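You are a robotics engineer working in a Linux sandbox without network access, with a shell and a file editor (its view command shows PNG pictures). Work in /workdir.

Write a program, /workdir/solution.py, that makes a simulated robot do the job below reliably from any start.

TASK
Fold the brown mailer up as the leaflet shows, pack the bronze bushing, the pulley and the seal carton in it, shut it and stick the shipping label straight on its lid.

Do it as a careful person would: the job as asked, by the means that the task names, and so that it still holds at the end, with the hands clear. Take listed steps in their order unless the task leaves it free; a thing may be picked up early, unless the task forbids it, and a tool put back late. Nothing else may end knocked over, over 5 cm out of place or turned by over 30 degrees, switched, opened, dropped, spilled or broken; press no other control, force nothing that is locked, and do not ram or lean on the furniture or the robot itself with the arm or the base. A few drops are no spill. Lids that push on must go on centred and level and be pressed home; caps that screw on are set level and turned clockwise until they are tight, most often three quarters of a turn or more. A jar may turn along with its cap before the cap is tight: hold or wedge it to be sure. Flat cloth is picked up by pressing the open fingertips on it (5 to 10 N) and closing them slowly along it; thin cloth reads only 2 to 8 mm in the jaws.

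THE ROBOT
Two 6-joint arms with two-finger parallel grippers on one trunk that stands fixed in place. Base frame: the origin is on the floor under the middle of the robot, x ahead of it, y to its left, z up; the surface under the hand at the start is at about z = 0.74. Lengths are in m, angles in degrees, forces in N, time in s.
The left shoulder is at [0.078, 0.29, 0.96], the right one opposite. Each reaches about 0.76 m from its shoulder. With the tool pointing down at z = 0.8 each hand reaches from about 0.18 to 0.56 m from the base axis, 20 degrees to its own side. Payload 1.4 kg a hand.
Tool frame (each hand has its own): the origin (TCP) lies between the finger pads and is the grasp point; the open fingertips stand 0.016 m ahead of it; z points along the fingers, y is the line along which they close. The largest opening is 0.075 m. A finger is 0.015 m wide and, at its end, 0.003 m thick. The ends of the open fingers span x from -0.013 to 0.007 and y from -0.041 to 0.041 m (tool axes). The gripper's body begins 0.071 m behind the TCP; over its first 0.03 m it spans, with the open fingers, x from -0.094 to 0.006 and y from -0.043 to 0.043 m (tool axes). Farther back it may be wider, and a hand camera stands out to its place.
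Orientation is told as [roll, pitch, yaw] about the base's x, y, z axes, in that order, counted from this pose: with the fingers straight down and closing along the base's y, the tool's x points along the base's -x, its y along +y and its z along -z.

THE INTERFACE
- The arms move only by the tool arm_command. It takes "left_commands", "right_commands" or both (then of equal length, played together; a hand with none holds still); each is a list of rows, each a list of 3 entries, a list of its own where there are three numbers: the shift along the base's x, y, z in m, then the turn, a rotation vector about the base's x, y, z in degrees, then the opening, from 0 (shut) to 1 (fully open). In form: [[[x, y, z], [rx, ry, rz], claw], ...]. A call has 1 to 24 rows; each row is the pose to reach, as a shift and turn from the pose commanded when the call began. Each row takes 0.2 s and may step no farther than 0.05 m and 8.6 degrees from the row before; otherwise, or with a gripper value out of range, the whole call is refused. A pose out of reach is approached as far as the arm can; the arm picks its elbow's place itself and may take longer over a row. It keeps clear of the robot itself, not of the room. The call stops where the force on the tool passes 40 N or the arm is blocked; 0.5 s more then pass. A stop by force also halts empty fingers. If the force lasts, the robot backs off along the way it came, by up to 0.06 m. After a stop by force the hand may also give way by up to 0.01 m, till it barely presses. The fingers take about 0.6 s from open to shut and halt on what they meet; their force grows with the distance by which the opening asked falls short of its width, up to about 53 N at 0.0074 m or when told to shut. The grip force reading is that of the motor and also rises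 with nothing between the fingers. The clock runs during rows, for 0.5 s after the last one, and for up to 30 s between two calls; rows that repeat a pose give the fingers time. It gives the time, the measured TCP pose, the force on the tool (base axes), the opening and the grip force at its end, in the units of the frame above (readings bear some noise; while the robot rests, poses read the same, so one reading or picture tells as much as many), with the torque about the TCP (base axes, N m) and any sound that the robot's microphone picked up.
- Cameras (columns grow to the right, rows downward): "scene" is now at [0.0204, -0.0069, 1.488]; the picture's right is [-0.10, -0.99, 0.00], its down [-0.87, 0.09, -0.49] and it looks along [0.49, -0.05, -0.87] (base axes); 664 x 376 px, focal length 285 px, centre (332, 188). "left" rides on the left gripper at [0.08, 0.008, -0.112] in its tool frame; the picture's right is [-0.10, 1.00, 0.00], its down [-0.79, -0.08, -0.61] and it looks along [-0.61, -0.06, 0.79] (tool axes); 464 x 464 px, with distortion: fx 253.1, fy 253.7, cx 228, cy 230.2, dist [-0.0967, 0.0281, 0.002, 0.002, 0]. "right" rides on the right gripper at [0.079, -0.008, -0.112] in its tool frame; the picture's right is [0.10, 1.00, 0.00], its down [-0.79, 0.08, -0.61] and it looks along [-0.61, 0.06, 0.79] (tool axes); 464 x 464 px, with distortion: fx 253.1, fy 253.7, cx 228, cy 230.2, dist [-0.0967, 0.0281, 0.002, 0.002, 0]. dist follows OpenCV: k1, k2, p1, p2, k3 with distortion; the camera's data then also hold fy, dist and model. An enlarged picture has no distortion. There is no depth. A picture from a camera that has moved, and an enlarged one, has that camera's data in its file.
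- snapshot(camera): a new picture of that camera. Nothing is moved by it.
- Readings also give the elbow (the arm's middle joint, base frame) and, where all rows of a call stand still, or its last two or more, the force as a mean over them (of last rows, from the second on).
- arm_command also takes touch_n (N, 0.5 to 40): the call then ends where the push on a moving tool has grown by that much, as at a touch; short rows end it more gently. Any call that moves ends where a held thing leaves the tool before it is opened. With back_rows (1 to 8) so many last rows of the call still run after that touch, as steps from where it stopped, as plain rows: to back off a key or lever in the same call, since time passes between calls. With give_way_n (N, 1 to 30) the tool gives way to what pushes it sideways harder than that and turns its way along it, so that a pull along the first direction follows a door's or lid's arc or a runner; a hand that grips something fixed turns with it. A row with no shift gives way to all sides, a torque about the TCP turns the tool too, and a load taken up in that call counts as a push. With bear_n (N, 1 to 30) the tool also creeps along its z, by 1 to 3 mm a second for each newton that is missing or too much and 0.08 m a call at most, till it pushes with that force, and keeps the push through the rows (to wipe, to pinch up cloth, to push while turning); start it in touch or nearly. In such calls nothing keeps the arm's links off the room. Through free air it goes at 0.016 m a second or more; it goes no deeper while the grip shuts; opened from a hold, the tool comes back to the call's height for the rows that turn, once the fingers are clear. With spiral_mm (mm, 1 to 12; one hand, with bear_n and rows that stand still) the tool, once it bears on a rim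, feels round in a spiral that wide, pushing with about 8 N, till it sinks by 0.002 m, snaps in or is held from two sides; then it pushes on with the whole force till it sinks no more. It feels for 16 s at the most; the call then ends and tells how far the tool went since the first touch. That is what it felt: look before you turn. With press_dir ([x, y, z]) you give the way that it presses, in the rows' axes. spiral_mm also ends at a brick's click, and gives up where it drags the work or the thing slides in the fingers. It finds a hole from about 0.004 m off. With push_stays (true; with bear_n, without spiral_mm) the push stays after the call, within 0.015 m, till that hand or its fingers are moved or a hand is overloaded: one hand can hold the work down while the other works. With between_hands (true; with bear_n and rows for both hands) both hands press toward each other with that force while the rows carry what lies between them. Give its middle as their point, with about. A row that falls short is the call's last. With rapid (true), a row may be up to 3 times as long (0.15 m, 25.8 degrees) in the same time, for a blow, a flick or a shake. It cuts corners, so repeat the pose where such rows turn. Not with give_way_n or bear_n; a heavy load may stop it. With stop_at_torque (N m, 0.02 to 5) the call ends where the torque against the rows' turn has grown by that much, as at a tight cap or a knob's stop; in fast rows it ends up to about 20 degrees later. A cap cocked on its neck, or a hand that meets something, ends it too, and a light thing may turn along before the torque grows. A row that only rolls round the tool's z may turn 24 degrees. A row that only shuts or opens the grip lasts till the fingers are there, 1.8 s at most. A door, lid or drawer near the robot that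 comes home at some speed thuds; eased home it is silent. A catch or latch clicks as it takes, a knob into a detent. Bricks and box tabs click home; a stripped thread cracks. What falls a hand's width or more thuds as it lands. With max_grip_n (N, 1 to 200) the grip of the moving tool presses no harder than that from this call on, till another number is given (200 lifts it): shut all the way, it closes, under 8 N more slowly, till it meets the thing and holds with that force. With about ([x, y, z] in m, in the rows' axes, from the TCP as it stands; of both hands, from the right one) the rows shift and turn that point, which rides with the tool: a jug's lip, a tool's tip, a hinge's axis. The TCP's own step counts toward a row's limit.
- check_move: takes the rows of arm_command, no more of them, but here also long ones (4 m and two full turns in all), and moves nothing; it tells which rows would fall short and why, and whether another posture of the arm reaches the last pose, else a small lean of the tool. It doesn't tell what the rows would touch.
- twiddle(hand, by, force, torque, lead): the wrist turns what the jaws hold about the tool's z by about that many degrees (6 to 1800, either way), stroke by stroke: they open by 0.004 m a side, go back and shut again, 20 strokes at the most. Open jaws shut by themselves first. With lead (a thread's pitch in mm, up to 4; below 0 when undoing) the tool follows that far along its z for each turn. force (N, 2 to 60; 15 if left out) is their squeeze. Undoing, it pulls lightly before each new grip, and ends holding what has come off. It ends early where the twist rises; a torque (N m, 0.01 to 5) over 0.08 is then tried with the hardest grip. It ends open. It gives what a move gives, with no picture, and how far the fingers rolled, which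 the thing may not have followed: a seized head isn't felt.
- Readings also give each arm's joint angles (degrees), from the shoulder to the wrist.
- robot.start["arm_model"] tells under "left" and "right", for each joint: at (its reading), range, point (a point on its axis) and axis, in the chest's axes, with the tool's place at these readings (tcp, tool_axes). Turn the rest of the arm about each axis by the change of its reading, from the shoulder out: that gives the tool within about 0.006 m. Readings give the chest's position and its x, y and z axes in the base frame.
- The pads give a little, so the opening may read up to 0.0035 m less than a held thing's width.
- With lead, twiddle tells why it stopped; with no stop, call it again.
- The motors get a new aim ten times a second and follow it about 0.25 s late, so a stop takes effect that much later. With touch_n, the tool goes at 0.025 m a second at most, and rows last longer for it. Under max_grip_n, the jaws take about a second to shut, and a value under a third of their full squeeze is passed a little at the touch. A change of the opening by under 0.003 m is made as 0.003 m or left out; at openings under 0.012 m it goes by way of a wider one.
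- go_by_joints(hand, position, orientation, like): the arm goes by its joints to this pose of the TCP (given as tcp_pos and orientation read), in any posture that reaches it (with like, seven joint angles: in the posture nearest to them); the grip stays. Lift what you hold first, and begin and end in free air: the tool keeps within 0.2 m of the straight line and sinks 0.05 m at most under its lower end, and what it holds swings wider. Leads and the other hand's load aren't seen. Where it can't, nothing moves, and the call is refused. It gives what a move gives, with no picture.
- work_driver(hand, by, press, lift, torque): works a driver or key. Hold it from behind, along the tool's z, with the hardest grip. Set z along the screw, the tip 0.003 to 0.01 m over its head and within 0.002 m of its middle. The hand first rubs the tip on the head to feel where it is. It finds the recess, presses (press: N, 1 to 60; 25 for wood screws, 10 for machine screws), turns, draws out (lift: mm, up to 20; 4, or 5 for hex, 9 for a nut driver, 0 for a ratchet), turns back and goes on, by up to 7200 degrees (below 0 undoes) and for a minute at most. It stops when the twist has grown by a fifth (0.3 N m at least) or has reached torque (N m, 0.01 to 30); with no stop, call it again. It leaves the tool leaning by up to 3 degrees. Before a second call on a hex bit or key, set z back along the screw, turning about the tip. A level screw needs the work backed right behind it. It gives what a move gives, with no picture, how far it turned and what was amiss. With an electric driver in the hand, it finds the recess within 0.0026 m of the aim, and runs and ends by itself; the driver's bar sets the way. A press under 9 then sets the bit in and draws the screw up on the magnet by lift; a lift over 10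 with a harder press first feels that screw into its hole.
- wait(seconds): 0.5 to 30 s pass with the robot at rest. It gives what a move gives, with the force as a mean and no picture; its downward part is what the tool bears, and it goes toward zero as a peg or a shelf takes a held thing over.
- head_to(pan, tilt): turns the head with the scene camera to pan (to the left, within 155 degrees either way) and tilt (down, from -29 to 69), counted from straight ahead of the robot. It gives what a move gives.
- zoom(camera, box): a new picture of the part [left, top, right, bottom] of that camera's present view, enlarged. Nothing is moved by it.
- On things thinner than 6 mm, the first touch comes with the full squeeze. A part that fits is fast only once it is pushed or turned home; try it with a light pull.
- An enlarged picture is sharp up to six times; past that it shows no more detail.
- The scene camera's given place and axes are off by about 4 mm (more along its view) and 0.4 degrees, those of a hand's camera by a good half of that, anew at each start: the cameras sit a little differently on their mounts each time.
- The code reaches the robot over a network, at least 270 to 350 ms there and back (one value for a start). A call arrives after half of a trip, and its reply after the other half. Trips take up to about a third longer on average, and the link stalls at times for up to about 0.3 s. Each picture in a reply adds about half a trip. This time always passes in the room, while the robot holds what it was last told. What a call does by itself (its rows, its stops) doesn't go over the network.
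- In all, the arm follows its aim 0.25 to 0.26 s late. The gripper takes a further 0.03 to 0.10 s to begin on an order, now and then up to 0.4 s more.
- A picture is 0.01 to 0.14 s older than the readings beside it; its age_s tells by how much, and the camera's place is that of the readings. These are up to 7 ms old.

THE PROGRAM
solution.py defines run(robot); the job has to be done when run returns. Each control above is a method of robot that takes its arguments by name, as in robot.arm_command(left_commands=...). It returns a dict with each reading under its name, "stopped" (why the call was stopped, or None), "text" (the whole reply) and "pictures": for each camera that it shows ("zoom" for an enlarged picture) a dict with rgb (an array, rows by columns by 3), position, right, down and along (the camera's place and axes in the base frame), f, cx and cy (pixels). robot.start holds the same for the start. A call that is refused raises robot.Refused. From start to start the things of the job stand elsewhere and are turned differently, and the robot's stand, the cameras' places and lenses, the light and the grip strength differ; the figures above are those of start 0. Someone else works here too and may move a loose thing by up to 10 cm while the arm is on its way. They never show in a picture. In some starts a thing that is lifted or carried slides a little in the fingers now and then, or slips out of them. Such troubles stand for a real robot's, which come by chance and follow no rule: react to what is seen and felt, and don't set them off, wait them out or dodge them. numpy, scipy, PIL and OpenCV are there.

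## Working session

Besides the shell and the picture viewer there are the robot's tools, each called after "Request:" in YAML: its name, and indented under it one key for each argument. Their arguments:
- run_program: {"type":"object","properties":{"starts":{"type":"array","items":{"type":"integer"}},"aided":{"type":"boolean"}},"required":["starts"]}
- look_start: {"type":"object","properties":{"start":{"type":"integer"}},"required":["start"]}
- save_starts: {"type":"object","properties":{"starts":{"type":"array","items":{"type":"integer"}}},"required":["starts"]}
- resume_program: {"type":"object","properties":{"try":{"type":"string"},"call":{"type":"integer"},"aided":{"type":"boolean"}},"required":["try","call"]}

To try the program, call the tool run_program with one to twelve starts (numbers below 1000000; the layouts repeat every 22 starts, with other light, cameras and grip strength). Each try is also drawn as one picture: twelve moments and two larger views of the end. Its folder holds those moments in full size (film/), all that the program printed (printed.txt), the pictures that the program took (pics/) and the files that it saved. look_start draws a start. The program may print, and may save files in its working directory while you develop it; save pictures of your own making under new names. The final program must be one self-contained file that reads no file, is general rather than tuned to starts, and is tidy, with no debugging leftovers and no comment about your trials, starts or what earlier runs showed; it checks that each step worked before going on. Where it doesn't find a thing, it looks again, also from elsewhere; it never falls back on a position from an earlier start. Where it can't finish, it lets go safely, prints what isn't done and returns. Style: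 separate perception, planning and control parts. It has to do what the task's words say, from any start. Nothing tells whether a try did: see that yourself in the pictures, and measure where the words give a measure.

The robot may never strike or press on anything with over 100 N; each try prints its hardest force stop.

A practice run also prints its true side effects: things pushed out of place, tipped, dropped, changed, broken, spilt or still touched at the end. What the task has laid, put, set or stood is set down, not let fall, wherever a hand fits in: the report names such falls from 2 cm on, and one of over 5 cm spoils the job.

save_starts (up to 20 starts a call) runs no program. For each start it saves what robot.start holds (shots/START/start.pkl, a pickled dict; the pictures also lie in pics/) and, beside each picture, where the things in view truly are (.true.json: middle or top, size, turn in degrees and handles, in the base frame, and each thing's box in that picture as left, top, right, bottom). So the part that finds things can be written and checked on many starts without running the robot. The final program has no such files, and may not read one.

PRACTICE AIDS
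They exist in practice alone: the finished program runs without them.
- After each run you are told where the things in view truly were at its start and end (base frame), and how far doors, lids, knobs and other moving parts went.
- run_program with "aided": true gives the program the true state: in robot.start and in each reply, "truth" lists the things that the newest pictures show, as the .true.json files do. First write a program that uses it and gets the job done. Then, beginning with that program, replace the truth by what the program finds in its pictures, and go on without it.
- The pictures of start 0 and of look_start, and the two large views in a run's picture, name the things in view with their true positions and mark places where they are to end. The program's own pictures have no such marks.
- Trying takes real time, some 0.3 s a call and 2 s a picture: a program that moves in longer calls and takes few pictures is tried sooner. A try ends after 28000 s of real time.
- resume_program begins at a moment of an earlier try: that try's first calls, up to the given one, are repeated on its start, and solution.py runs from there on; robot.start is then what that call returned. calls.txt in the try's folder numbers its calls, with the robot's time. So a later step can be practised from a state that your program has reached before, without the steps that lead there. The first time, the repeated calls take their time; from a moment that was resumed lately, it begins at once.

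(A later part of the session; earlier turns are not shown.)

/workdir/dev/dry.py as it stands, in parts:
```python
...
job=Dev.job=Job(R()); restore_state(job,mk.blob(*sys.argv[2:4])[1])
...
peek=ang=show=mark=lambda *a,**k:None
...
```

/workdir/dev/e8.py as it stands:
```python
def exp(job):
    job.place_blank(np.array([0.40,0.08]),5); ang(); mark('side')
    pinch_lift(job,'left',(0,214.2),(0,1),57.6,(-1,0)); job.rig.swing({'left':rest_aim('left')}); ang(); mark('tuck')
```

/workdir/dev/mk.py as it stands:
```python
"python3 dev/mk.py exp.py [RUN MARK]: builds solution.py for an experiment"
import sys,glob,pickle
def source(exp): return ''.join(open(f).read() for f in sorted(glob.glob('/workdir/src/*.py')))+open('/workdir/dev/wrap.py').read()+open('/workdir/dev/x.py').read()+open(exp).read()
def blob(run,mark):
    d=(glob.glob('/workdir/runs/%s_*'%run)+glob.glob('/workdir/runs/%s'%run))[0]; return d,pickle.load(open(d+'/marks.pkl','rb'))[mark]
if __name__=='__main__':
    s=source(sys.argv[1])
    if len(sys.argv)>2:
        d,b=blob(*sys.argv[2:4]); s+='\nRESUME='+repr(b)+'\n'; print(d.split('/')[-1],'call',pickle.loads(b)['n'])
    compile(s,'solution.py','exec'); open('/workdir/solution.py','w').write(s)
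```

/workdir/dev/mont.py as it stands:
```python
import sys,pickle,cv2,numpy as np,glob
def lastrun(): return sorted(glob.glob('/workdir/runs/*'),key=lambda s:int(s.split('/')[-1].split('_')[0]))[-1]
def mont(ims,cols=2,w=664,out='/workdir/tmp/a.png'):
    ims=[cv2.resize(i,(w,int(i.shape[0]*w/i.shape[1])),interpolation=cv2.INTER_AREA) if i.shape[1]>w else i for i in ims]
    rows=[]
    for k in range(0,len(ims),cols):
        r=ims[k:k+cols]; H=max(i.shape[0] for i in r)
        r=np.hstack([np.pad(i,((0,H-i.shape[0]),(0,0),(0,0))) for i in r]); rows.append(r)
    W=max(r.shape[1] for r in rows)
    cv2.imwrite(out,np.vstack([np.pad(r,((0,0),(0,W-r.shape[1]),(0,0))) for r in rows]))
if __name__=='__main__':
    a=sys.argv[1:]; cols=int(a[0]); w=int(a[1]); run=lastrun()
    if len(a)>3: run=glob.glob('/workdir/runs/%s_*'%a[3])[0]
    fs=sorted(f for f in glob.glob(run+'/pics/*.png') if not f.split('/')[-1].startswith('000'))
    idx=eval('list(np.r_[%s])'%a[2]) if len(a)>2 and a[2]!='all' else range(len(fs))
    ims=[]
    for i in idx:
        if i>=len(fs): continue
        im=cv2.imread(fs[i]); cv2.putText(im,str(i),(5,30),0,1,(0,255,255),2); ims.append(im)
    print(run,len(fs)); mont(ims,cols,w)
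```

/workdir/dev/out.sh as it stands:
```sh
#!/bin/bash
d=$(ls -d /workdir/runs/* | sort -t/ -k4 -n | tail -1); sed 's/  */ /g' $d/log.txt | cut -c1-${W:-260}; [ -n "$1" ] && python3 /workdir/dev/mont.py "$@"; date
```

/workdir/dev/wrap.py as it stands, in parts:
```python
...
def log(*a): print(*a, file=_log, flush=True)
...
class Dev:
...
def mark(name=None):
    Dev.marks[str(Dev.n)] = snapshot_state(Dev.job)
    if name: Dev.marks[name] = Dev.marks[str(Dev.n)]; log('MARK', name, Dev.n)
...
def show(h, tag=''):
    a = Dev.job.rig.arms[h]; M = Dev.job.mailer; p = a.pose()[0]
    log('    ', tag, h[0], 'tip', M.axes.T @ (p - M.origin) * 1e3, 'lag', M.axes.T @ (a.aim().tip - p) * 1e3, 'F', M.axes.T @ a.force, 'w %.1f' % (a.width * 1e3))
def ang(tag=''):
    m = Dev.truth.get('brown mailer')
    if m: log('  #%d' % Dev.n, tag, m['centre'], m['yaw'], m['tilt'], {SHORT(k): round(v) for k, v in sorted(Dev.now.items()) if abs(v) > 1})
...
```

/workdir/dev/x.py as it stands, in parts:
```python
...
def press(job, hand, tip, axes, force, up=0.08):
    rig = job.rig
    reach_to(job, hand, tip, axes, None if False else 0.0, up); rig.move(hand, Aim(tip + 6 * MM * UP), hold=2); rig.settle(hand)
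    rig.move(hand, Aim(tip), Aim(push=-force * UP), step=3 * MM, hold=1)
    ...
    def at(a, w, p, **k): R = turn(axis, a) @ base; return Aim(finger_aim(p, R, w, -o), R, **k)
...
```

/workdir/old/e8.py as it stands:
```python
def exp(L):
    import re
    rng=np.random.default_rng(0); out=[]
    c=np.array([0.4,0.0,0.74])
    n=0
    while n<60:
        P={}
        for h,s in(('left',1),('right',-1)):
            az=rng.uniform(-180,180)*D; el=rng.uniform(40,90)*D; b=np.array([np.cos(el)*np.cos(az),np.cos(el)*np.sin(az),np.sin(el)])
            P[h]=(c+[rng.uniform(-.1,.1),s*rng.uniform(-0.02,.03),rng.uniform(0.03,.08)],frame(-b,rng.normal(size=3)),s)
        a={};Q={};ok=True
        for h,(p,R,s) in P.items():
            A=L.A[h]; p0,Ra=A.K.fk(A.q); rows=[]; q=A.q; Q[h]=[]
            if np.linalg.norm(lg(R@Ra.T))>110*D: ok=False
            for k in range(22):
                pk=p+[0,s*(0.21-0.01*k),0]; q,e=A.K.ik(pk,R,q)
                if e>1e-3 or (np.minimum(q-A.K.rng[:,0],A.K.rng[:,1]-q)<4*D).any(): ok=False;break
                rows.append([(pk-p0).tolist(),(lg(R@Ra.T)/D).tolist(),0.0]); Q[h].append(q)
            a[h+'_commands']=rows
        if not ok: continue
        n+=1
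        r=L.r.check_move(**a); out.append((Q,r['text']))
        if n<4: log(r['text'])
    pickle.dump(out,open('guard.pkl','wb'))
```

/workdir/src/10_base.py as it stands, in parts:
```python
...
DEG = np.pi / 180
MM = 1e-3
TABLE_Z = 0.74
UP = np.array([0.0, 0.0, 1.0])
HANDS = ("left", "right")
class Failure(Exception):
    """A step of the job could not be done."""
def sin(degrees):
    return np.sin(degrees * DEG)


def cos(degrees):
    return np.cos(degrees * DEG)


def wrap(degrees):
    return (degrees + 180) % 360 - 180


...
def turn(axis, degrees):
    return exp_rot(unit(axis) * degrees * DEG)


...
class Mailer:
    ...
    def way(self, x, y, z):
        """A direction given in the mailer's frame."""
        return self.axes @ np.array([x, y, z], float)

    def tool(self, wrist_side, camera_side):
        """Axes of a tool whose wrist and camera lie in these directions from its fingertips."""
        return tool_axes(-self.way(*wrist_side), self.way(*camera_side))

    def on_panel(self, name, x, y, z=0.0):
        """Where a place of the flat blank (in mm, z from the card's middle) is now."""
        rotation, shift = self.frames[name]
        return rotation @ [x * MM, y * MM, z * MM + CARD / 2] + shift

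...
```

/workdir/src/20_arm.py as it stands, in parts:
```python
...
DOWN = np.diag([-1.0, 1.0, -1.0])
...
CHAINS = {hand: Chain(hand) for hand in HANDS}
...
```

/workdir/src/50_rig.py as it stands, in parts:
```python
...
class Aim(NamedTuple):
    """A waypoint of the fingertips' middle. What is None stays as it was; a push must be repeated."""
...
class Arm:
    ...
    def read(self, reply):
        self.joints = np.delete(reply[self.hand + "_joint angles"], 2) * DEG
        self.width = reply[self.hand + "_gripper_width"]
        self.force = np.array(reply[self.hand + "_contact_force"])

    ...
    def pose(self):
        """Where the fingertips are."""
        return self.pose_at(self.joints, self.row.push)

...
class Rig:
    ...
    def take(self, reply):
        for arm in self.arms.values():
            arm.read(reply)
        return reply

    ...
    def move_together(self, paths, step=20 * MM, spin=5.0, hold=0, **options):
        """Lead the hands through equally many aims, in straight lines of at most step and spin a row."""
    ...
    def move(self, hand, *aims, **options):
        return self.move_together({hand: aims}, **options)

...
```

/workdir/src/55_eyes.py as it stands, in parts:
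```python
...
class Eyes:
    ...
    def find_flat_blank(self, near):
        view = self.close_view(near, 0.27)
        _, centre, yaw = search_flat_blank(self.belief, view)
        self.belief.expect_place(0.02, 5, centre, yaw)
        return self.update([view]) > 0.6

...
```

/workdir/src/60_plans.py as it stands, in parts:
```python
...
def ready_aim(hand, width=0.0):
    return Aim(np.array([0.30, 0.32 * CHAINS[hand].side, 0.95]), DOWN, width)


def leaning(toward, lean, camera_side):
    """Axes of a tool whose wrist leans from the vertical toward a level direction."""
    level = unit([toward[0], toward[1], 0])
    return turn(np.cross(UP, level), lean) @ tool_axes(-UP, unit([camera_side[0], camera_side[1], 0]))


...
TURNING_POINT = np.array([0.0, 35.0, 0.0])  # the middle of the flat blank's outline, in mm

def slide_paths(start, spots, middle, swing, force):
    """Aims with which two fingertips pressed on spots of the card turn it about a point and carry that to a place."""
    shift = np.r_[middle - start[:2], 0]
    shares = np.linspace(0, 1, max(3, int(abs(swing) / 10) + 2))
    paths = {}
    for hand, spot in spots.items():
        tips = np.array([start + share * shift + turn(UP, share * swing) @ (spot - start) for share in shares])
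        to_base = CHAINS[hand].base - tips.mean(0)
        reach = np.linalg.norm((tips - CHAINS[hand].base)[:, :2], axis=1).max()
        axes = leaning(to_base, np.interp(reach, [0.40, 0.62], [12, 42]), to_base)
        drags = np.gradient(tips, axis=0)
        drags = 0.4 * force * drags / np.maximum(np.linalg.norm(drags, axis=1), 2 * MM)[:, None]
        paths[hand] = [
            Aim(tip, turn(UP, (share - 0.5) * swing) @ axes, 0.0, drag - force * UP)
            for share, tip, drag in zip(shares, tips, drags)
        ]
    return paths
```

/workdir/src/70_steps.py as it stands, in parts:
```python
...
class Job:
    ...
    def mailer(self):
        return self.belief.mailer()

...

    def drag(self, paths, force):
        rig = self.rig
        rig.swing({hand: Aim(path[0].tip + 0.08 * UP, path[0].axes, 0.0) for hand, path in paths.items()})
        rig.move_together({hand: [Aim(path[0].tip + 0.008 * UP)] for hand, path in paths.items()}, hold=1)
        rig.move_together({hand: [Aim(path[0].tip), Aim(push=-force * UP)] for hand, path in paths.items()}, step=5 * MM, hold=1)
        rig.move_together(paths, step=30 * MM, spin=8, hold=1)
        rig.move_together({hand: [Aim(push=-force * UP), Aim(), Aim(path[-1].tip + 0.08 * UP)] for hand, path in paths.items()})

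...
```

View /workdir/runs/029_start5/film.png

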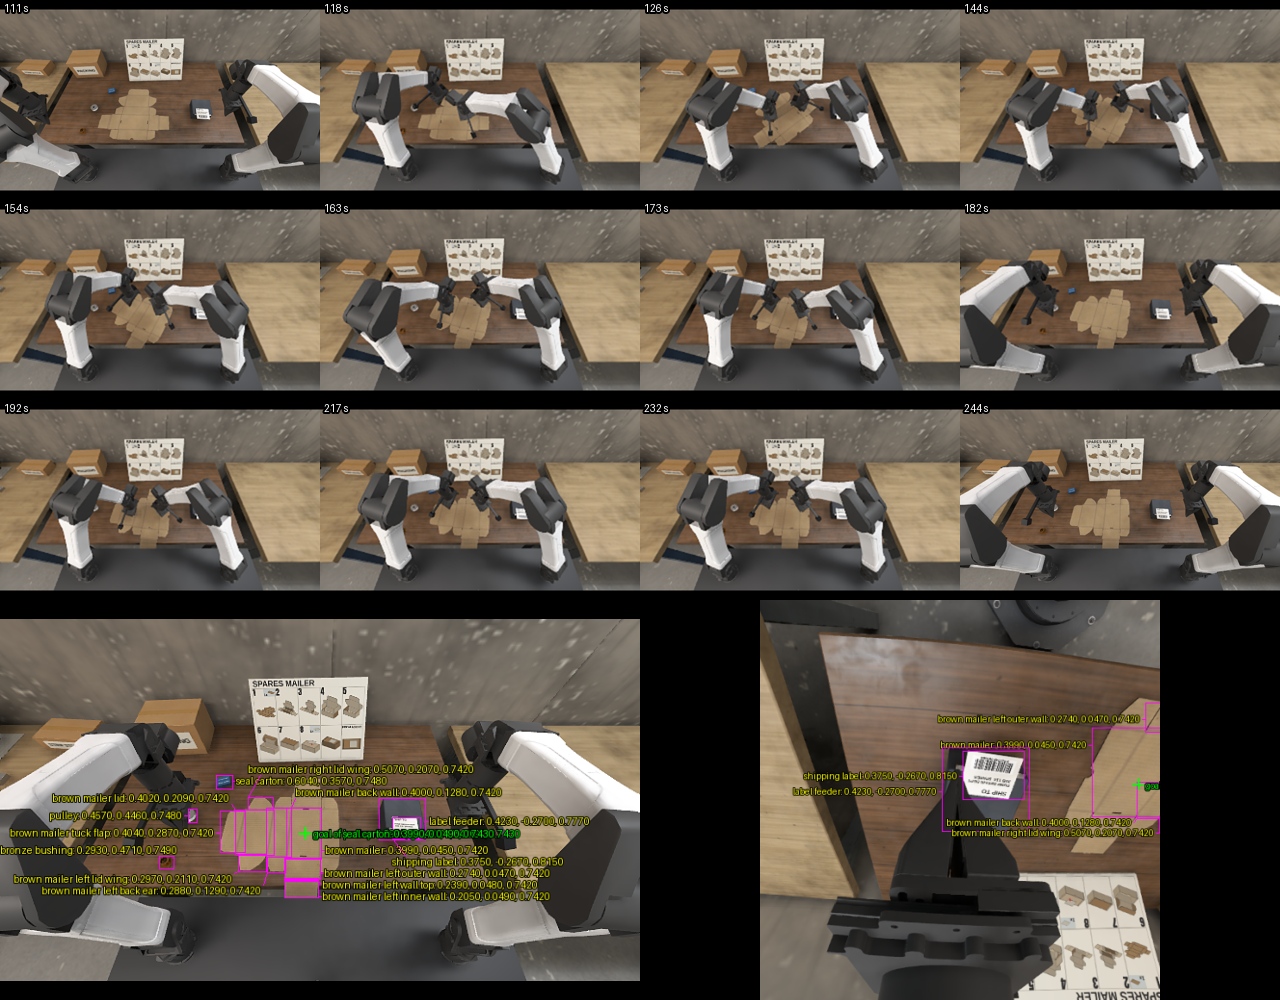

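```bash
cd /workdir && python3 - <<'E'
p='src/60_plans.py'; s=open(p).read()
s=s[:s.index('def slide_paths')]+'''def drag_paths(aims, shift, swing, force):
    """Aims with which two fingertips pressed on the card turn it about their middle and shift it."""
    middle = np.mean([aim.tip for aim in aims.values()], axis=0)
    shares = np.linspace(0, 1, max(3, int(abs(swing) / 10) + 2))
    paths = {}
    for hand, aim in aims.items():
        tips = np.array([middle + share * shift + turn(UP, share * swing) @ (aim.tip - middle) for share in shares])
        drags = np.gradient(tips, axis=0)
        drags = 0.4 * force * drags / np.maximum(np.linalg.norm(drags, axis=1), 2 * MM)[:, None]
        paths[hand] = [
            Aim(tip, turn(UP, share * swing) @ aim.axes, 0.0, drag - force * UP)
            for share, tip, drag in zip(shares, tips, drags)
        ]
    return paths


def drag_grips(pivot, shift, swing):
    """Where and how the two fingertips are set on the flat blank for a drag."""
    across = turn(UP, -swing / 2) @ [0, 0.1, 0]
    aims = {"left": Aim(pivot + across, DOWN), "right": Aim(pivot - across, DOWN)}
    for hand, path in drag_paths(aims, shift, swing, 0.0).items():
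        to_base = CHAINS[hand].base - np.array([aim.tip for aim in path])
        lean = np.interp(np.linalg.norm(to_base, axis=1).max(), [0.40, 0.62], [12, 42])
        aims[hand] = Aim(aims[hand].tip, turn(UP, -swing / 2) @ leaning(to_base.mean(0), lean, to_base.mean(0)), 0.0)
    return aims
'''
open(p,'w').write(s)
p='src/70_steps.py'; s=open(p).read()
s=s[:s.index('    def drag(')]+'''    def press_down(self, aims, force):
        rig = self.rig
        rig.swing({hand: aim._replace(tip=aim.tip + 0.08 * UP) for hand, aim in aims.items()})
        rig.move_together({hand: [Aim(aim.tip + 0.008 * UP)] for hand, aim in aims.items()}, hold=1)
        rig.move_together({hand: [Aim(aim.tip), Aim(push=-force * UP)] for hand, aim in aims.items()}, step=5 * MM, hold=1)

    def lift_off(self, *hands):
        arms = [self.rig.arms[hand] for hand in hands]
        self.rig.move_together({
            arm.hand: [Aim(arm.pose()[0], push=arm.row.push * UP), Aim(), Aim(arm.pose()[0] + 0.08 * UP)] for arm in arms
        })

    def place_blank(self, middle, yaw, force=8.0):
        """Drag the flat blank with two fingertips till its middle lies at a place and it has a yaw."""

        def error():
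            return np.r_[middle - self.mailer.at(*TURNING_POINT)[:2], 0], wrap(yaw - self.mailer.yaw)

        def arrived():
            return np.linalg.norm(error()[0]) < 0.012 and abs(error()[1]) < 4

        for _ in range(7):
            if arrived():
                return
            shift, swing = error()
            aims = drag_grips(self.mailer.on_panel("bottom", *TURNING_POINT[:2], 1.4), shift, np.clip(1.5 * swing, -65, 65))
            self.press_down(aims, force)
            turned = 0.0
            for _ in range(3):
                shift, swing = error()
                swing = np.clip(swing, -70 - turned, 70 - turned)
                paths = drag_paths(aims, shift, swing, force)
                self.rig.move_together(paths, step=30 * MM, spin=8, hold=1)
                aims, turned = {hand: path[-1] for hand, path in paths.items()}, turned + swing
                self.eyes.find_flat_blank(np.r_[middle, TABLE_Z])
                log(round(turned), shift*1e3); [show(h) for h in HANDS]
                if arrived() or abs(turned) > 65:
                    break
            self.lift_off(*HANDS)
            self.rig.swing({hand: ready_aim(hand) for hand in HANDS})
            self.eyes.find_flat_blank(np.r_[middle, TABLE_Z])
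        raise Failure("the flat mailer could not be brought into place")
'''
open(p,'w').write(s)
E
python3 dev/mk.py dev/e8.py 025 cal
```

```text
025_start5 call 40
```

Request:
resume_program:
  try: "025_start5"
  call: 40

```text
start 5: the program ran to its end; ended at 207 s after 40 calls; force stops 0; side effects: none; picture: runs/030_start5/film.png
truly, at the start (base frame, m): brown mailer middle [0.353, 0.16, 0.741], turned -91.0 degrees; bronze bushing middle [0.293, 0.471, 0.749], turned 61.0 degrees; brown mailer inside top [0.357, 0.16, 0.743], turned -91.0 degrees; pulley middle [0.457, 0.446, 0.748], turned 45.0 degrees; seal carton middle [0.604, 0.357, 0.748], turned 109.0 degrees; shipping label middle [0.375, -0.267, 0.815], turned -94.0 degrees; label feeder middle [0.423, -0.27, 0.777], turned -94.0 degrees; brown mailer left front ear middle [0.274, 0.275, 0.741], turned to -0.0 degrees (shut 90.0, open 0.0); brown mailer left outer wall middle [0.356, 0.285, 0.741], turned to -0.0 degrees (shut 90.0, open 0.0); brown mailer left wall top middle [0.357, 0.32, 0.741], turned to -0.0 degrees (shut 90.0, open 0.0); brown mailer left inner wall middle [0.358, 0.354, 0.741], turned to -0.0 degrees (shut 90.0, open 0.0); brown mailer front wall middle [0.27, 0.162, 0.741], turned to 0.0 degrees (shut 90.0, open 0.0); brown mailer left back ear middle [0.437, 0.271, 0.741], turned to 0.0 degrees (shut 90.0, open 0.0); brown mailer back wall middle [0.436, 0.158, 0.741], turned to -0.0 degrees (shut 90.0, open 0.0); brown mailer right front ear middle [0.269, 0.05, 0.741], turned to -0.0 degrees (shut 90.0, open 0.0); brown mailer left lid wing middle [0.52, 0.261, 0.741], turned to 0.0 degrees (shut 90.0, open 0.0)
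truly, at the end (base frame, m): brown mailer middle [0.396, 0.045, 0.742], turned 2.0 degrees; bronze bushing middle [0.293, 0.471, 0.749], turned 61.0 degrees; brown mailer inside top [0.395, 0.049, 0.743], turned 2.0 degrees; pulley middle [0.457, 0.446, 0.748], turned 45.0 degrees; seal carton middle [0.604, 0.357, 0.748], turned 109.0 degrees; shipping label middle [0.375, -0.267, 0.815], turned -94.0 degrees; label feeder middle [0.423, -0.27, 0.777], turned -94.0 degrees; brown mailer tuck flap middle [0.387, 0.285, 0.751], turned to 20.6 degrees (shut 90.0, open 0.0); brown mailer left front ear middle [0.286, -0.041, 0.742], turned to 0.1 degrees (shut 90.0, open 0.0); brown mailer left lid wing middle [0.285, 0.205, 0.742], turned to 0.1 degrees (shut 90.0, open 0.0); brown mailer front wall middle [0.399, -0.038, 0.742], turned to 0.0 degrees (shut 90.0, open 0.0); brown mailer lid middle [0.39, 0.209, 0.742], turned to -0.0 degrees (shut 90.0, open 0.0); brown mailer left outer wall middle [0.271, 0.04, 0.742], turned to -0.0 degrees (shut 90.0, open 0.0); brown mailer right front ear middle [0.511, -0.033, 0.742], turned to 0.1 degrees (shut 90.0, open 0.0); brown mailer left wall top middle [0.236, 0.039, 0.742], turned to 0.0 degrees (shut 90.0, open 0.0); brown mailer left inner wall middle [0.202, 0.038, 0.742], turned to 0.0 degrees (shut 90.0, open 0.0)
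truly, parts that move: brown mailer left front ear turns from 90 (shut) to 0 (open) degrees: -0 at the start, -0 to 0.1 on the way, 0.1 at the end; brown mailer left outer wall turns from 90 (shut) to 0 (open) degrees: -0 at the start, -0 to -0 on the way, -0 at the end; brown mailer left wall top turns from 90 (shut) to 0 (open) degrees: -0 at the start, -0 to -0 on the way, 0 at the end; brown mailer left inner wall turns from 90 (shut) to 0 (open) degrees: -0 at the start, -0 to -0 on the way, 0 at the end; brown mailer front wall turns from 90 (shut) to 0 (open) degrees: 0 at the start, 0 to 0.1 on the way, 0 at the end; brown mailer left back ear turns from 90 (shut) to 0 (open) degrees: 0 at the start, 0 to 0.2 on the way, 0.2 at the end; brown mailer back wall turns from 90 (shut) to 0 (open) degrees: -0 at the start, -0 to -0 on the way, 0 at the end; brown mailer right front ear turns from 90 (shut) to 0 (open) degrees: -0 at the start, -0 to 0.1 on the way, 0.1 at the end
```

```bash
cd /workdir && dev/out.sh
```

```text
 #45 pic0 scene fit 0.89 [377.4 65.5] -36.9 {}
70 [ 3.5 -81.1 0. ]
 l tip [-76.2 56.3 6. ] lag [-10.5 -4.6 -3.2] F [2.3 3.9 6.4] w 0.0
 r tip [104.5 -4. 4.7] lag [ 1.5 2.1 -1.9] F [-4.7 -5.7 10.7] w 0.0
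 #48 pic1 scene fit 0.95 [377.5 65. ] -36.9 {}
 #53 pic2 scene fit 0.88 [393.8 53.7] -21.4 {}
42 [ 1.5 -13. 0. ]
 l tip [-39.4 114. 5.9] lag [-17.1 -2.3 -3.1] F [5.1 2.4 5.8] w 0.0
 r tip [ 31.6 -59. 4.7] lag [17.6 0.9 -2. ] F [-7.5 -4. 11.5] w 0.0
 #55 pic3 scene fit 0.85 [402.8 52.9] -7.2 {}
68 [-6.6 -6.2 0. ]
 l tip [-67.4 91.1 6.5] lag [-13.9 0.3 -3.7] F [5.9 2. 6.7] w 0.0
 r tip [ 41.1 -54.5 4.9] lag [16.7 2.3 -2.1] F [-8.1 -3.9 11.2] w 0.0
 #58 pic4 scene fit 0.94 [403.2 53. ] -7.1 {}
 #63 pic5 scene fit 0.86 [404.6 48.9] -4.3 {}
12 [-7.6 -7.7 0. ]
 l tip [ -2. 132.8 6. ] lag [-17.7 -3. -3.2] F [6. 2.5 7.7] w 0.0
 r tip [ -1. -64.8 4.7] lag [ 7. -3.7 -1.9] F [-6.7 -0.2 11.4] w 0.0
 #65 pic6 scene fit 0.87 [405.3 45.3] -0.4 {}
21 [-7.3 -3.8 0. ]
 l tip [-14.6 128.6 6.4] lag [-20.1 -0.3 -3.6] F [6.7 2.6 7.2] w 0.0
 r tip [ 0.8 -64.9 4.1] lag [ 8.5 -1.9 -1.3] F [-7.8 -0.9 11.4] w 0.0
 #67 pic7 scene fit 0.87 [405. 46.8] 2.2 {}
27 [-5.6 -0.3 0. ]
 l tip [-24. 126.7 6.1] lag [-19.4 -0.5 -3.3] F [4.8 1.6 7.4] w 0.0
 r tip [ 1.5 -64.3 4.4] lag [ 8.7 -2.3 -1.6] F [-7.6 -2.9 10.7] w 0.0
 #70 pic8 scene fit 0.93 [404.9 46.6] 2.2 {}
 #70 [0.353, 0.16, 0.741] -91.0 0 {}
MARK side 70
 hover l tip [ -0.3 243.5 4.6] lag [ 0.3 -0.5 2.3] F [-0.3 -1.2 1. ] w 71.2
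 pressed l tip [ -3.2 243.8 3.7] lag [ 3.2 -0.9 -2.8] F [-1.8 0.2 29.6] w 71.2
 pinched l tip [ -2.7 244.1 3.6] lag [ 2.7 -1.2 -2.7] F [ 0.8 -0.1 29.3] w 65.0
 #76 lifted [0.353, 0.16, 0.741] -91.0 0 {}
 l tip [ -2.8 234.9 26.5] lag [ 2.8 -0.3 -2. ] F [-2.7 3.7 25.2] w 57.2
 #79 rest [0.353, 0.16, 0.741] -91.0 0 {}
 #80 [0.353, 0.16, 0.741] -91.0 0 {}
MARK tuck 80
calls 80 real 105 s
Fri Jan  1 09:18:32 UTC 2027
```

```bash
cd /workdir && sed -i 's/drags = 0.4 \* force/drags = 0.55 * force/' src/60_plans.py && sed -i '/log(round(turned)/d' src/70_steps.py && python3 dev/dry.py dev/e7.py 030 tuck && python3 dev/mk.py dev/e7.py 030 tuck
```

```text
   ! 87 ['left'] 14 rows gap 231 margin 6 low 31 [array([-13.7,  50.8,  88.1,  75.3,  24.5, -30.9])]
   ! 92 ['left'] 4 rows gap 31 margin 42 low 52 [array([ 17.9,  46.3, 103.9,  14.9,  49.4,  28. ])]
   ! 93 ['left'] 14 rows gap 31 margin 22 low 40 [array([ -8.5,  48.8,  96.9,  52.9,  27.1, -14.7])]
ok 95
030_start5 call 80
```

Request:
resume_program:
  try: "030_start5"
  call: 80
  aided: true

```text
start 5: the program ran to its end; ended at 253 s after 26 calls; force stops 0; side effects: none; picture: runs/031_start5/film.png
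truly, at the start (base frame, m): brown mailer middle [0.353, 0.16, 0.741], turned -91.0 degrees; bronze bushing middle [0.293, 0.471, 0.749], turned 61.0 degrees; brown mailer inside top [0.357, 0.16, 0.743], turned -91.0 degrees; pulley middle [0.457, 0.446, 0.748], turned 45.0 degrees; seal carton middle [0.604, 0.357, 0.748], turned 109.0 degrees; shipping label middle [0.375, -0.267, 0.815], turned -94.0 degrees; label feeder middle [0.423, -0.27, 0.777], turned -94.0 degrees; brown mailer left front ear middle [0.274, 0.275, 0.741], turned to -0.0 degrees (shut 90.0, open 0.0); brown mailer left outer wall middle [0.356, 0.285, 0.741], turned to -0.0 degrees (shut 90.0, open 0.0); brown mailer left wall top middle [0.357, 0.32, 0.741], turned to -0.0 degrees (shut 90.0, open 0.0); brown mailer left inner wall middle [0.358, 0.354, 0.741], turned to -0.0 degrees (shut 90.0, open 0.0); brown mailer front wall middle [0.27, 0.162, 0.741], turned to 0.0 degrees (shut 90.0, open 0.0); brown mailer left back ear middle [0.437, 0.271, 0.741], turned to 0.0 degrees (shut 90.0, open 0.0); brown mailer back wall middle [0.436, 0.158, 0.741], turned to -0.0 degrees (shut 90.0, open 0.0); brown mailer right front ear middle [0.269, 0.05, 0.741], turned to -0.0 degrees (shut 90.0, open 0.0); brown mailer left lid wing middle [0.52, 0.261, 0.741], turned to 0.0 degrees (shut 90.0, open 0.0)
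truly, at the end (base frame, m): brown mailer middle [0.397, 0.043, 0.741], turned 1.0 degrees; bronze bushing middle [0.293, 0.471, 0.749], turned 61.0 degrees; brown mailer inside top [0.397, 0.047, 0.743], turned 1.0 degrees; pulley middle [0.457, 0.446, 0.748], turned 45.0 degrees; seal carton middle [0.604, 0.357, 0.748], turned 109.0 degrees; shipping label middle [0.375, -0.267, 0.815], turned -94.0 degrees; brown mailer front wall middle [0.398, -0.04, 0.742], turned to 0.1 degrees (shut 90.0, open 0.0); brown mailer left front ear middle [0.286, -0.041, 0.742], turned to 0.1 degrees (shut 90.0, open 0.0); brown mailer right front ear middle [0.511, -0.037, 0.742], turned to 0.1 degrees (shut 90.0, open 0.0); brown mailer back wall middle [0.396, 0.103, 0.772], turned to 73.4 degrees (shut 90.0, open 0.0); brown mailer tuck flap middle [0.395, 0.141, 0.925], turned to 18.0 degrees (shut 90.0, open 0.0); brown mailer left outer wall middle [0.272, 0.04, 0.741], turned to -0.0 degrees (shut 90.0, open 0.0); brown mailer right outer wall middle [0.522, 0.045, 0.741], turned to -0.0 degrees (shut 90.0, open 0.0); brown mailer lid middle [0.395, 0.127, 0.85], turned to -0.6 degrees (shut 90.0, open 0.0); brown mailer left back ear middle [0.283, 0.101, 0.77], turned to -1.0 degrees (shut 90.0, open 0.0); brown mailer right back ear middle [0.508, 0.105, 0.77], turned to -1.0 degrees (shut 90.0, open 0.0)
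truly, parts that move: brown mailer left front ear turns from 90 (shut) to 0 (open) degrees: -0 at the start, -0 to 0.1 on the way, 0.1 at the end; brown mailer left outer wall turns from 90 (shut) to 0 (open) degrees: -0 at the start, -0 to 0.1 on the way, -0 at the end; brown mailer left wall top turns from 90 (shut) to 0 (open) degrees: -0 at the start, -0 to -0 on the way, 0 at the end; brown mailer left inner wall turns from 90 (shut) to 0 (open) degrees: -0 at the start, -0 to -0 on the way, 0 at the end; brown mailer front wall turns from 90 (shut) to 0 (open) degrees: 0 at the start, 0 to 0.1 on the way, 0.1 at the end; brown mailer left back ear turns from 90 (shut) to 0 (open) degrees: 0 at the start, -7.2 to 0.2 on the way, -1 at the end; brown mailer back wall turns from 90 (shut) to 0 (open) degrees: -0 at the start, -0 to 138.6 on the way, 73.4 at the end; brown mailer right front ear turns from 90 (shut) to 0 (open) degrees: -0 at the start, -0 to 0.1 on the way, 0.1 at the end
```

```bash
cd /workdir && dev/out.sh 3 520 1:10
```

```text
 #81 pic0 scene fit 0.94 [405.6 45.5] 2.1 {'tf': 19}
 #89 under [0.396, 0.045, 0.741] 2.0 0 {'tf': 21}
 l tip [ -1.4 258.5 1.2] lag [ 1.4 -3.5 2.8] F [ 3.2 2.1 -0.4] w 0.0
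 #91 up [0.396, 0.045, 0.741] 2.0 0 {'bw': 30, 'l': 13, 'tf': 25}
 l tip [ -3.7 183.9 109.7] lag [ 3.7 -3.9 8.3] F [ 2.2 4.1 -1.8] w 0.0
 #93 in [0.396, 0.043, 0.741] 1.0 0 {'bw': 44, 'l': 1, 'tf': 21}
 l tip [ 5.3 97.1 43. ] lag [ -5.3 -12.1 2.1] F [-2.2 6.7 2.7] w 0.0
MARK in 94
 #95 90 [0.397, 0.043, 0.741] 1.0 0 {'bw': 62}
 l tip [ 0.9 69.5 35.3] lag [ -0.9 -13.8 18.1] F [ 3.3 5.5 -4.1] w 0.0
 r tip [ 0.4 -21.7 4.2] lag [-0.4 -0.3 -1.4] F [-1.2 -1.7 22.6] w 0.0
 #97 120 [0.397, 0.043, 0.741] 1.0 0 {'bw': 108}
 l tip [ 0.4 36.8 43.9] lag [-0.4 -7.6 4.5] F [-0.4 3.4 -0.5] w 0.0
 r tip [ 0.4 -21.7 4.2] lag [-0.4 -0.3 -1.4] F [-1.9 -0.5 21.1] w 0.0
 #99 140 [0.397, 0.043, 0.741] 1.0 0 {'bw': 130}
 l tip [ 1.2 22.8 35.4] lag [-1.2 -8.3 2.5] F [-2.8 4.1 2.4] w 0.0
 r tip [ 0. -21.8 3.5] lag [-0. -0.2 -0.7] F [-1. -1.6 21.7] w 0.0
 #101 160 [0.397, 0.043, 0.741] 1.0 0 {'bw': 138, 'lbe': -6, 'l': -3, 'rbe': -6, 'tf': 18}
 l tip [ 1.1 17.2 31.5] lag [ -1.1 -13. -8.6] F [-3.7 8.5 7.6] w 0.0
 r tip [ 0. -21.8 3.5] lag [-0. -0.2 -0.7] F [-0.3 -0.3 21.7] w 0.0
 #103 rest [0.397, 0.043, 0.741] 1.0 0 {'bw': 73, 'tf': 18}
 #105 [0.397, 0.043, 0.741] 1.0 0 {'bw': 73, 'tf': 18}
MARK back 106
calls 106 real 77 s
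/workdir/runs/031_start5 9
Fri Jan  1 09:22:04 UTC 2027
```

View /workdir/tmp/a.png

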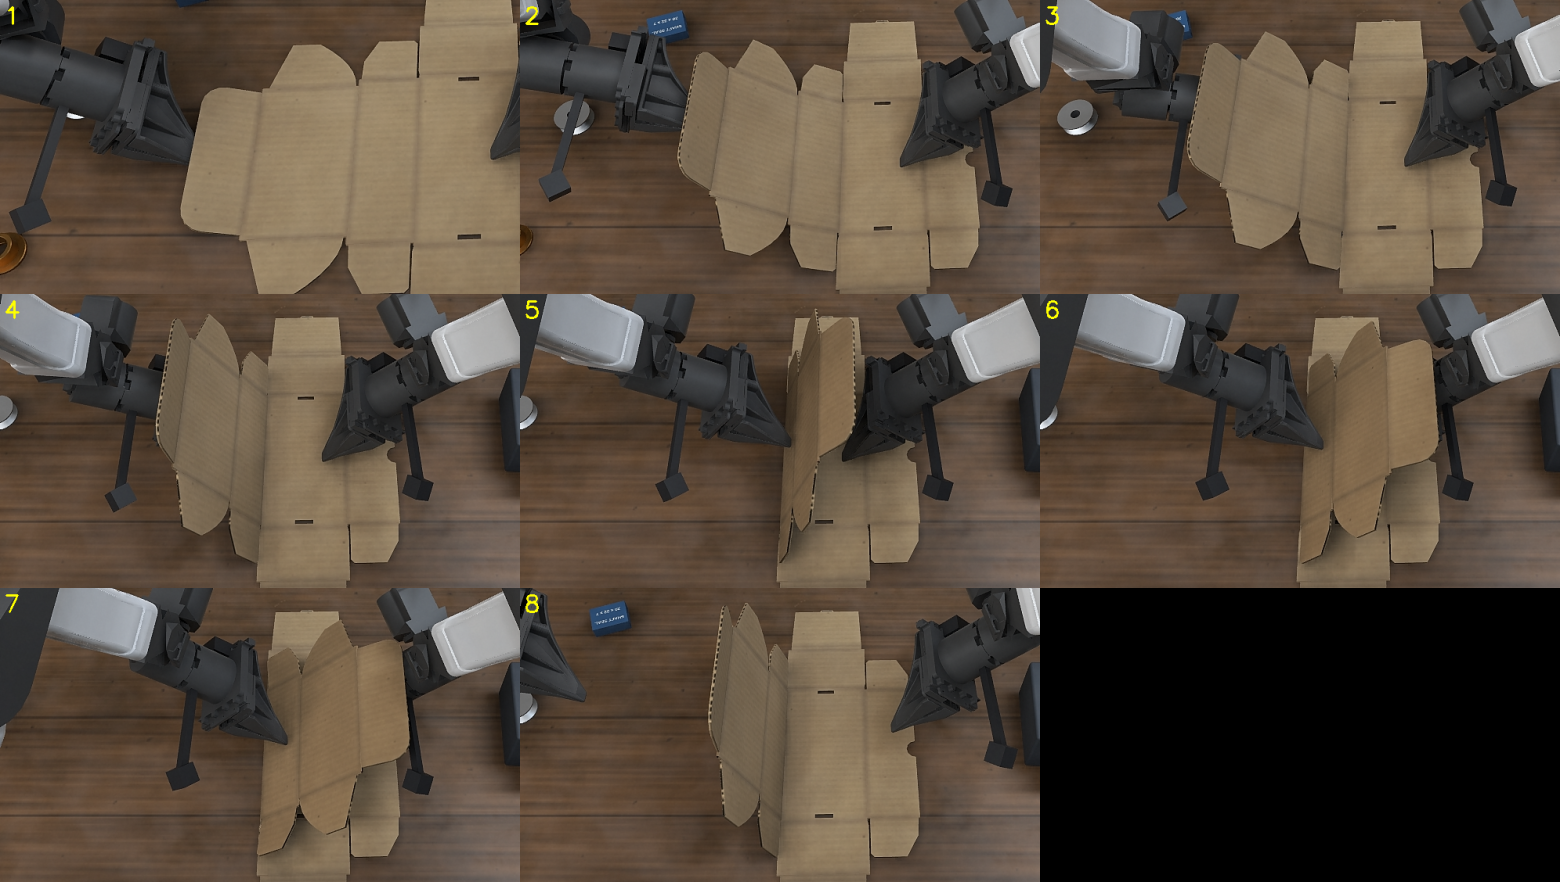

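```bash
cd /workdir && cat > dev/e9.py <<'E'
def exp(job):
    rig=job.rig; M=job.mailer; h='left'
    T=lambda e:M.tool((0,cos(e),sin(e)),(-1,0,0))
    A=lambda y,z,e,**k:Aim(M.at(0,y,z),T(e),0.0,**k)
    def arc(a,r=47,n=0,t=0): return A(51.7+r*cos(a)+4*sin(a),1.4+r*sin(a)-4*cos(a),np.interp(a,[60,160],[20,45]),push=M.way(0,-n*sin(a)-t*cos(a),n*cos(a)-t*sin(a)))
    rig.move(h,arc(130,n=4,t=3),hold=1); ang(); show(h)
    p=rig.arms['right'].aim().tip
    rig.move('right',Aim(),Aim(p+M.way(0,-.01,.012)),Aim(p+M.way(0,-.12,.06)),Aim(p+M.way(0,-.2,.16)),hold=1); ang(); show(h); mark('free')
    for a,n in ((140,5),(150,6),(160,8),(165,12),(170,18)):
        rig.move(h,arc(a,n=n,t=2),step=8*MM,hold=2); ang(a); show(h)
    peek(0,50,50,.18)
    rig.move(h,*[arc(a) for a in np.linspace(165,70,8)],A(150,80,25),step=15*MM,hold=1); ang('rest')
    rig.move(h,A(250,150,40));  ang(); peek(0,50,50,.18); mark('back')
E
python3 dev/dry.py dev/e9.py 031 99 && python3 dev/mk.py dev/e9.py 031 99
```

```text
ok 108
031_start5 call 99
```

Request:
resume_program:
  try: "031_start5"
  call: 99
  aided: true

```text
start 5: the program ran to its end; ended at 263 s after 11 calls; force stops 0; side effects: none; picture: runs/032_start5/film.png
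truly, at the start (base frame, m): brown mailer middle [0.353, 0.16, 0.741], turned -91.0 degrees; bronze bushing middle [0.293, 0.471, 0.749], turned 61.0 degrees; brown mailer inside top [0.357, 0.16, 0.743], turned -91.0 degrees; pulley middle [0.457, 0.446, 0.748], turned 45.0 degrees; seal carton middle [0.604, 0.357, 0.748], turned 109.0 degrees; shipping label middle [0.375, -0.267, 0.815], turned -94.0 degrees; label feeder middle [0.423, -0.27, 0.777], turned -94.0 degrees; brown mailer left front ear middle [0.274, 0.275, 0.741], turned to -0.0 degrees (shut 90.0, open 0.0); brown mailer left outer wall middle [0.356, 0.285, 0.741], turned to -0.0 degrees (shut 90.0, open 0.0); brown mailer left wall top middle [0.357, 0.32, 0.741], turned to -0.0 degrees (shut 90.0, open 0.0); brown mailer left inner wall middle [0.358, 0.354, 0.741], turned to -0.0 degrees (shut 90.0, open 0.0); brown mailer front wall middle [0.27, 0.162, 0.741], turned to 0.0 degrees (shut 90.0, open 0.0); brown mailer left back ear middle [0.437, 0.271, 0.741], turned to 0.0 degrees (shut 90.0, open 0.0); brown mailer back wall middle [0.436, 0.158, 0.741], turned to -0.0 degrees (shut 90.0, open 0.0); brown mailer right front ear middle [0.269, 0.05, 0.741], turned to -0.0 degrees (shut 90.0, open 0.0); brown mailer left lid wing middle [0.52, 0.261, 0.741], turned to 0.0 degrees (shut 90.0, open 0.0)
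truly, at the end (base frame, m): brown mailer middle [0.394, 0.016, 0.741], turned 1.0 degrees; bronze bushing middle [0.293, 0.471, 0.749], turned 61.0 degrees; brown mailer inside top [0.394, 0.02, 0.743], turned 1.0 degrees; pulley middle [0.457, 0.446, 0.748], turned 45.0 degrees; seal carton middle [0.604, 0.357, 0.748], turned 109.0 degrees; shipping label middle [0.375, -0.267, 0.815], turned -94.0 degrees; label feeder middle [0.423, -0.27, 0.777], turned -94.0 degrees; brown mailer front wall middle [0.396, -0.066, 0.742], turned to 0.1 degrees (shut 90.0, open 0.0); brown mailer lid middle [0.393, 0.078, 0.854], turned to 0.5 degrees (shut 90.0, open 0.0); brown mailer tuck flap middle [0.393, 0.074, 0.93], turned to 21.3 degrees (shut 90.0, open 0.0); brown mailer right front ear middle [0.509, -0.063, 0.742], turned to 0.1 degrees (shut 90.0, open 0.0); brown mailer left front ear middle [0.284, -0.068, 0.742], turned to 0.1 degrees (shut 90.0, open 0.0); brown mailer left lid wing middle [0.288, 0.076, 0.854], turned to 0.1 degrees (shut 90.0, open 0.0); brown mailer right lid wing middle [0.498, 0.08, 0.854], turned to 0.1 degrees (shut 90.0, open 0.0); brown mailer back wall middle [0.393, 0.071, 0.773], turned to 84.7 degrees (shut 90.0, open 0.0); brown mailer left back ear middle [0.281, 0.072, 0.771], turned to -8.5 degrees (shut 90.0, open 0.0)
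truly, parts that move: brown mailer left front ear turns from 90 (shut) to 0 (open) degrees: -0 at the start, -0 to 0.1 on the way, 0.1 at the end; brown mailer left outer wall turns from 90 (shut) to 0 (open) degrees: -0 at the start, -0 to 0.1 on the way, 0 at the end; brown mailer left wall top turns from 90 (shut) to 0 (open) degrees: -0 at the start, -0 to -0 on the way, 0 at the end; brown mailer left inner wall turns from 90 (shut) to 0 (open) degrees: -0 at the start, -0 to -0 on the way, 0 at the end; brown mailer front wall turns from 90 (shut) to 0 (open) degrees: 0 at the start, 0 to 0.1 on the way, 0.1 at the end; brown mailer left back ear turns from 90 (shut) to 0 (open) degrees: 0 at the start, -20.7 to 0.2 on the way, -8.5 at the end; brown mailer back wall turns from 90 (shut) to 0 (open) degrees: -0 at the start, -0 to 146.3 on the way, 84.7 at the end; brown mailer right front ear turns from 90 (shut) to 0 (open) degrees: -0 at the start, -0 to 0.1 on the way, 0.1 at the end
```

```bash
cd /workdir && dev/out.sh 3 520 0:10
```

```text
 #100 [0.397, 0.043, 0.741] 1.0 0 {'bw': 128, 'l': 1}
 l tip [ 0.7 27.4 33.7] lag [-0.7 -2.9 6.3] F [0.4 0.9 3.7] w 0.0
 #101 [0.397, 0.043, 0.741] 1.0 0 {'bw': 128, 'l': 1, 'tf': 21}
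 l tip [-0.1 27.3 33.2] lag [ 0.1 -2.7 6.7] F [-0.1 1.3 4.8] w 0.0
MARK free 101
 #102 140 [0.397, 0.039, 0.741] 1.0 0 {'bw': 134, 'tf': 21}
 l tip [ 0.7 20.9 30.1] lag [-0.7 -2.6 4.6] F [-4. 1.5 4.8] w 0.0
 #103 150 [0.397, 0.033, 0.741] 1.0 0 {'bw': 136, 'lbe': -2, 'rbe': -2, 'tf': 21}
 l tip [ 0.5 15.6 27.4] lag [-0.5 -2.6 1. ] F [-2.4 3.4 7.5] w 0.0
 #104 160 [0.397, 0.028, 0.741] 1.0 0 {'bw': 138, 'lbe': -5, 'rbe': -5, 'tf': 21}
 l tip [ 0.9 10.2 25. ] lag [-0.9 -1.3 -3.8] F [-1.3 3.5 11. ] w 0.0
 #105 165 [0.397, 0.028, 0.741] 1.0 0 {'bw': 142, 'lbe': -10, 'rbe': -10, 'tf': 21}
 l tip [ 1.3 8.4 24.3] lag [-1.3 -1.1 -6.9] F [-5. 6.1 18.6] w 0.0
 #106 170 [0.397, 0.028, 0.741] 1.0 0 {'bw': 146, 'lbe': -19, 'rbe': -19, 'tf': 21}
 l tip [ 1.5 7.5 23.2] lag [-1.5 -1.4 -9.7] F [-3.2 6.8 26.7] w 0.0
 #108 rest [0.394, 0.016, 0.741] 1.0 0 {'bw': 85, 'lbe': -8, 'rbe': -8, 'tf': 21}
 #109 [0.394, 0.016, 0.741] 1.0 0 {'bw': 85, 'lbe': -8, 'tf': 21}
MARK back 110
calls 110 real 32 s
/workdir/runs/032_start5 2
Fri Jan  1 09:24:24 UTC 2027
```

```bash
cd /workdir && cat >> dev/x.py <<'E'
def true_place(job, off=(0.009, 0.001)):
    m = Dev.truth['brown mailer']; job.belief.mean[[0, 1, 5]] = m['centre'][0] + off[0], m['centre'][1] + off[1], m['yaw'] * DEG; return job.mailer
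def now(name): return Dev.now.get(name, np.nan)
E
cat > dev/e9.py <<'E'
def exp(job):
    rig=job.rig; h='left'; M=job.mailer
    T=lambda e:M.tool((0,cos(e),sin(e)),(-1,0,0))
    A=lambda y,z,e,**k:Aim(M.at(0,y,z),T(e),0.0,**k)
    def arc(a,r=50,f=0): return A(51.7+r*cos(a)+4*sin(a),1.4+r*sin(a)-4*cos(a),np.interp(a,[60,160],[20,45]),push=M.way(0,-f*sin(15),-f*cos(15)))
    def wait(s):
        if 'DRY' not in globals(): rig.take(rig.robot.wait(seconds=s))
    first=True
    for f,t in ((5,25),(12,0),(12,25),(20,0),(28,0),(28,25)):
        if not first:
            M=true_place(job)
            press(job,'right',M.at(0,-22,2.8),M.tool((0,-sin(45),cos(45)),(-1,0,0)),14)
            rig.move(h,arc(70),*[arc(a) for a in (80,90,100,110,120)],arc(130,f=3),hold=1)
            p=rig.arms['right'].aim().tip
            rig.move('right',Aim(),Aim(p+M.way(0,-.01,.012)),Aim(p+M.way(0,-.12,.06)),Aim(p+M.way(0,-.2,.16)))
        first=False
        rig.move(h,arc(136,f=f),hold=2); a0=now('back wall')
        if t: wait(t)
        ang((f,t)); show(h); a1=now('back wall'); mark()
        rig.move(h,arc(136,f=0),*[arc(a) for a in np.linspace(125,60,8)],A(110,55,20),step=15*MM,hold=1); r0=now('back wall'); wait(5); log('   max',a0,a1,'rest',r0,now('back wall'))
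    peek(0,50,50,.18)
E
python3 dev/dry.py dev/e9.py 032 free && python3 dev/mk.py dev/e9.py 032 free
```

```text
   max nan nan rest nan nan
   max nan nan rest nan nan
   max nan nan rest nan nan
   max nan nan rest nan nan
   max nan nan rest nan nan
   max nan nan rest nan nan
ok 138
032_start5 call 101
```

Request:
resume_program:
  try: "032_start5"
  call: 101
  aided: true

```text
start 5: the program ran to its end; ended at 407 s after 41 calls; force stops 0; side effects: mp box is still touched; mp box back is still touched; mp label feed is still touched; picture: runs/033_start5/film.png
truly, at the start (base frame, m): brown mailer middle [0.353, 0.16, 0.741], turned -91.0 degrees; bronze bushing middle [0.293, 0.471, 0.749], turned 61.0 degrees; brown mailer inside top [0.357, 0.16, 0.743], turned -91.0 degrees; pulley middle [0.457, 0.446, 0.748], turned 45.0 degrees; seal carton middle [0.604, 0.357, 0.748], turned 109.0 degrees; shipping label middle [0.375, -0.267, 0.815], turned -94.0 degrees; label feeder middle [0.423, -0.27, 0.777], turned -94.0 degrees; brown mailer left front ear middle [0.274, 0.275, 0.741], turned to -0.0 degrees (shut 90.0, open 0.0); brown mailer left outer wall middle [0.356, 0.285, 0.741], turned to -0.0 degrees (shut 90.0, open 0.0); brown mailer left wall top middle [0.357, 0.32, 0.741], turned to -0.0 degrees (shut 90.0, open 0.0); brown mailer left inner wall middle [0.358, 0.354, 0.741], turned to -0.0 degrees (shut 90.0, open 0.0); brown mailer front wall middle [0.27, 0.162, 0.741], turned to 0.0 degrees (shut 90.0, open 0.0); brown mailer left back ear middle [0.437, 0.271, 0.741], turned to 0.0 degrees (shut 90.0, open 0.0); brown mailer back wall middle [0.436, 0.158, 0.741], turned to -0.0 degrees (shut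 90.0, open 0.0); brown mailer right front ear middle [0.269, 0.05, 0.741], turned to -0.0 degrees (shut 90.0, open 0.0); brown mailer left lid wing middle [0.52, 0.261, 0.741], turned to 0.0 degrees (shut 90.0, open 0.0)
truly, at the end (base frame, m): brown mailer middle [0.406, -0.126, 0.741], turned 0.0 degrees; bronze bushing middle [0.293, 0.471, 0.749], turned 61.0 degrees; brown mailer inside top [0.406, -0.122, 0.743], turned 0.0 degrees; pulley middle [0.457, 0.446, 0.748], turned 45.0 degrees; shipping label middle [0.375, -0.322, 0.815], turned -84.0 degrees; brown mailer back wall middle [0.406, -0.093, 0.767], turned to 125.4 degrees (shut 90.0, open 0.0); brown mailer front wall middle [0.406, -0.209, 0.742], turned to 0.0 degrees (shut 90.0, open 0.0); brown mailer lid middle [0.406, -0.14, 0.834], turned to -0.5 degrees (shut 90.0, open 0.0); brown mailer left back ear middle [0.294, -0.091, 0.766], turned to 0.2 degrees (shut 90.0, open 0.0); brown mailer right back ear middle [0.519, -0.092, 0.766], turned to 0.1 degrees (shut 90.0, open 0.0); brown mailer left front ear middle [0.293, -0.207, 0.742], turned to 0.1 degrees (shut 90.0, open 0.0); brown mailer left outer wall middle [0.281, -0.125, 0.742], turned to 0.0 degrees (shut 90.0, open 0.0); brown mailer left lid wing middle [0.301, -0.139, 0.834], turned to 0.1 degrees (shut 90.0, open 0.0); brown mailer right lid wing middle [0.511, -0.14, 0.834], turned to 0.1 degrees (shut 90.0, open 0.0); brown mailer right outer wall middle [0.531, -0.127, 0.741], turned to -0.0 degrees (shut 90.0, open 0.0); brown mailer tuck flap middle [0.406, -0.191, 0.89], turned to 21.2 degrees (shut 90.0, open 0.0)
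truly, parts that move: brown mailer left front ear turns from 90 (shut) to 0 (open) degrees: -0 at the start, -0 to 0.1 on the way, 0.1 at the end; brown mailer left outer wall turns from 90 (shut) to 0 (open) degrees: -0 at the start, -0 to 0.1 on the way, 0 at the end; brown mailer left wall top turns from 90 (shut) to 0 (open) degrees: -0 at the start, -0 to -0 on the way, -0 at the end; brown mailer left inner wall turns from 90 (shut) to 0 (open) degrees: -0 at the start, -0 to -0 on the way, -0 at the end; brown mailer front wall turns from 90 (shut) to 0 (open) degrees: 0 at the start, 0 to 0.1 on the way, 0 at the end; brown mailer left back ear turns from 90 (shut) to 0 (open) degrees: 0 at the start, 0 to 0.2 on the way, 0.2 at the end; brown mailer back wall turns from 90 (shut) to 0 (open) degrees: -0 at the start, -0 to 129.9 on the way, 125.4 at the end; brown mailer right front ear turns from 90 (shut) to 0 (open) degrees: -0 at the start, -0 to -0 on the way, -0 at the end
```

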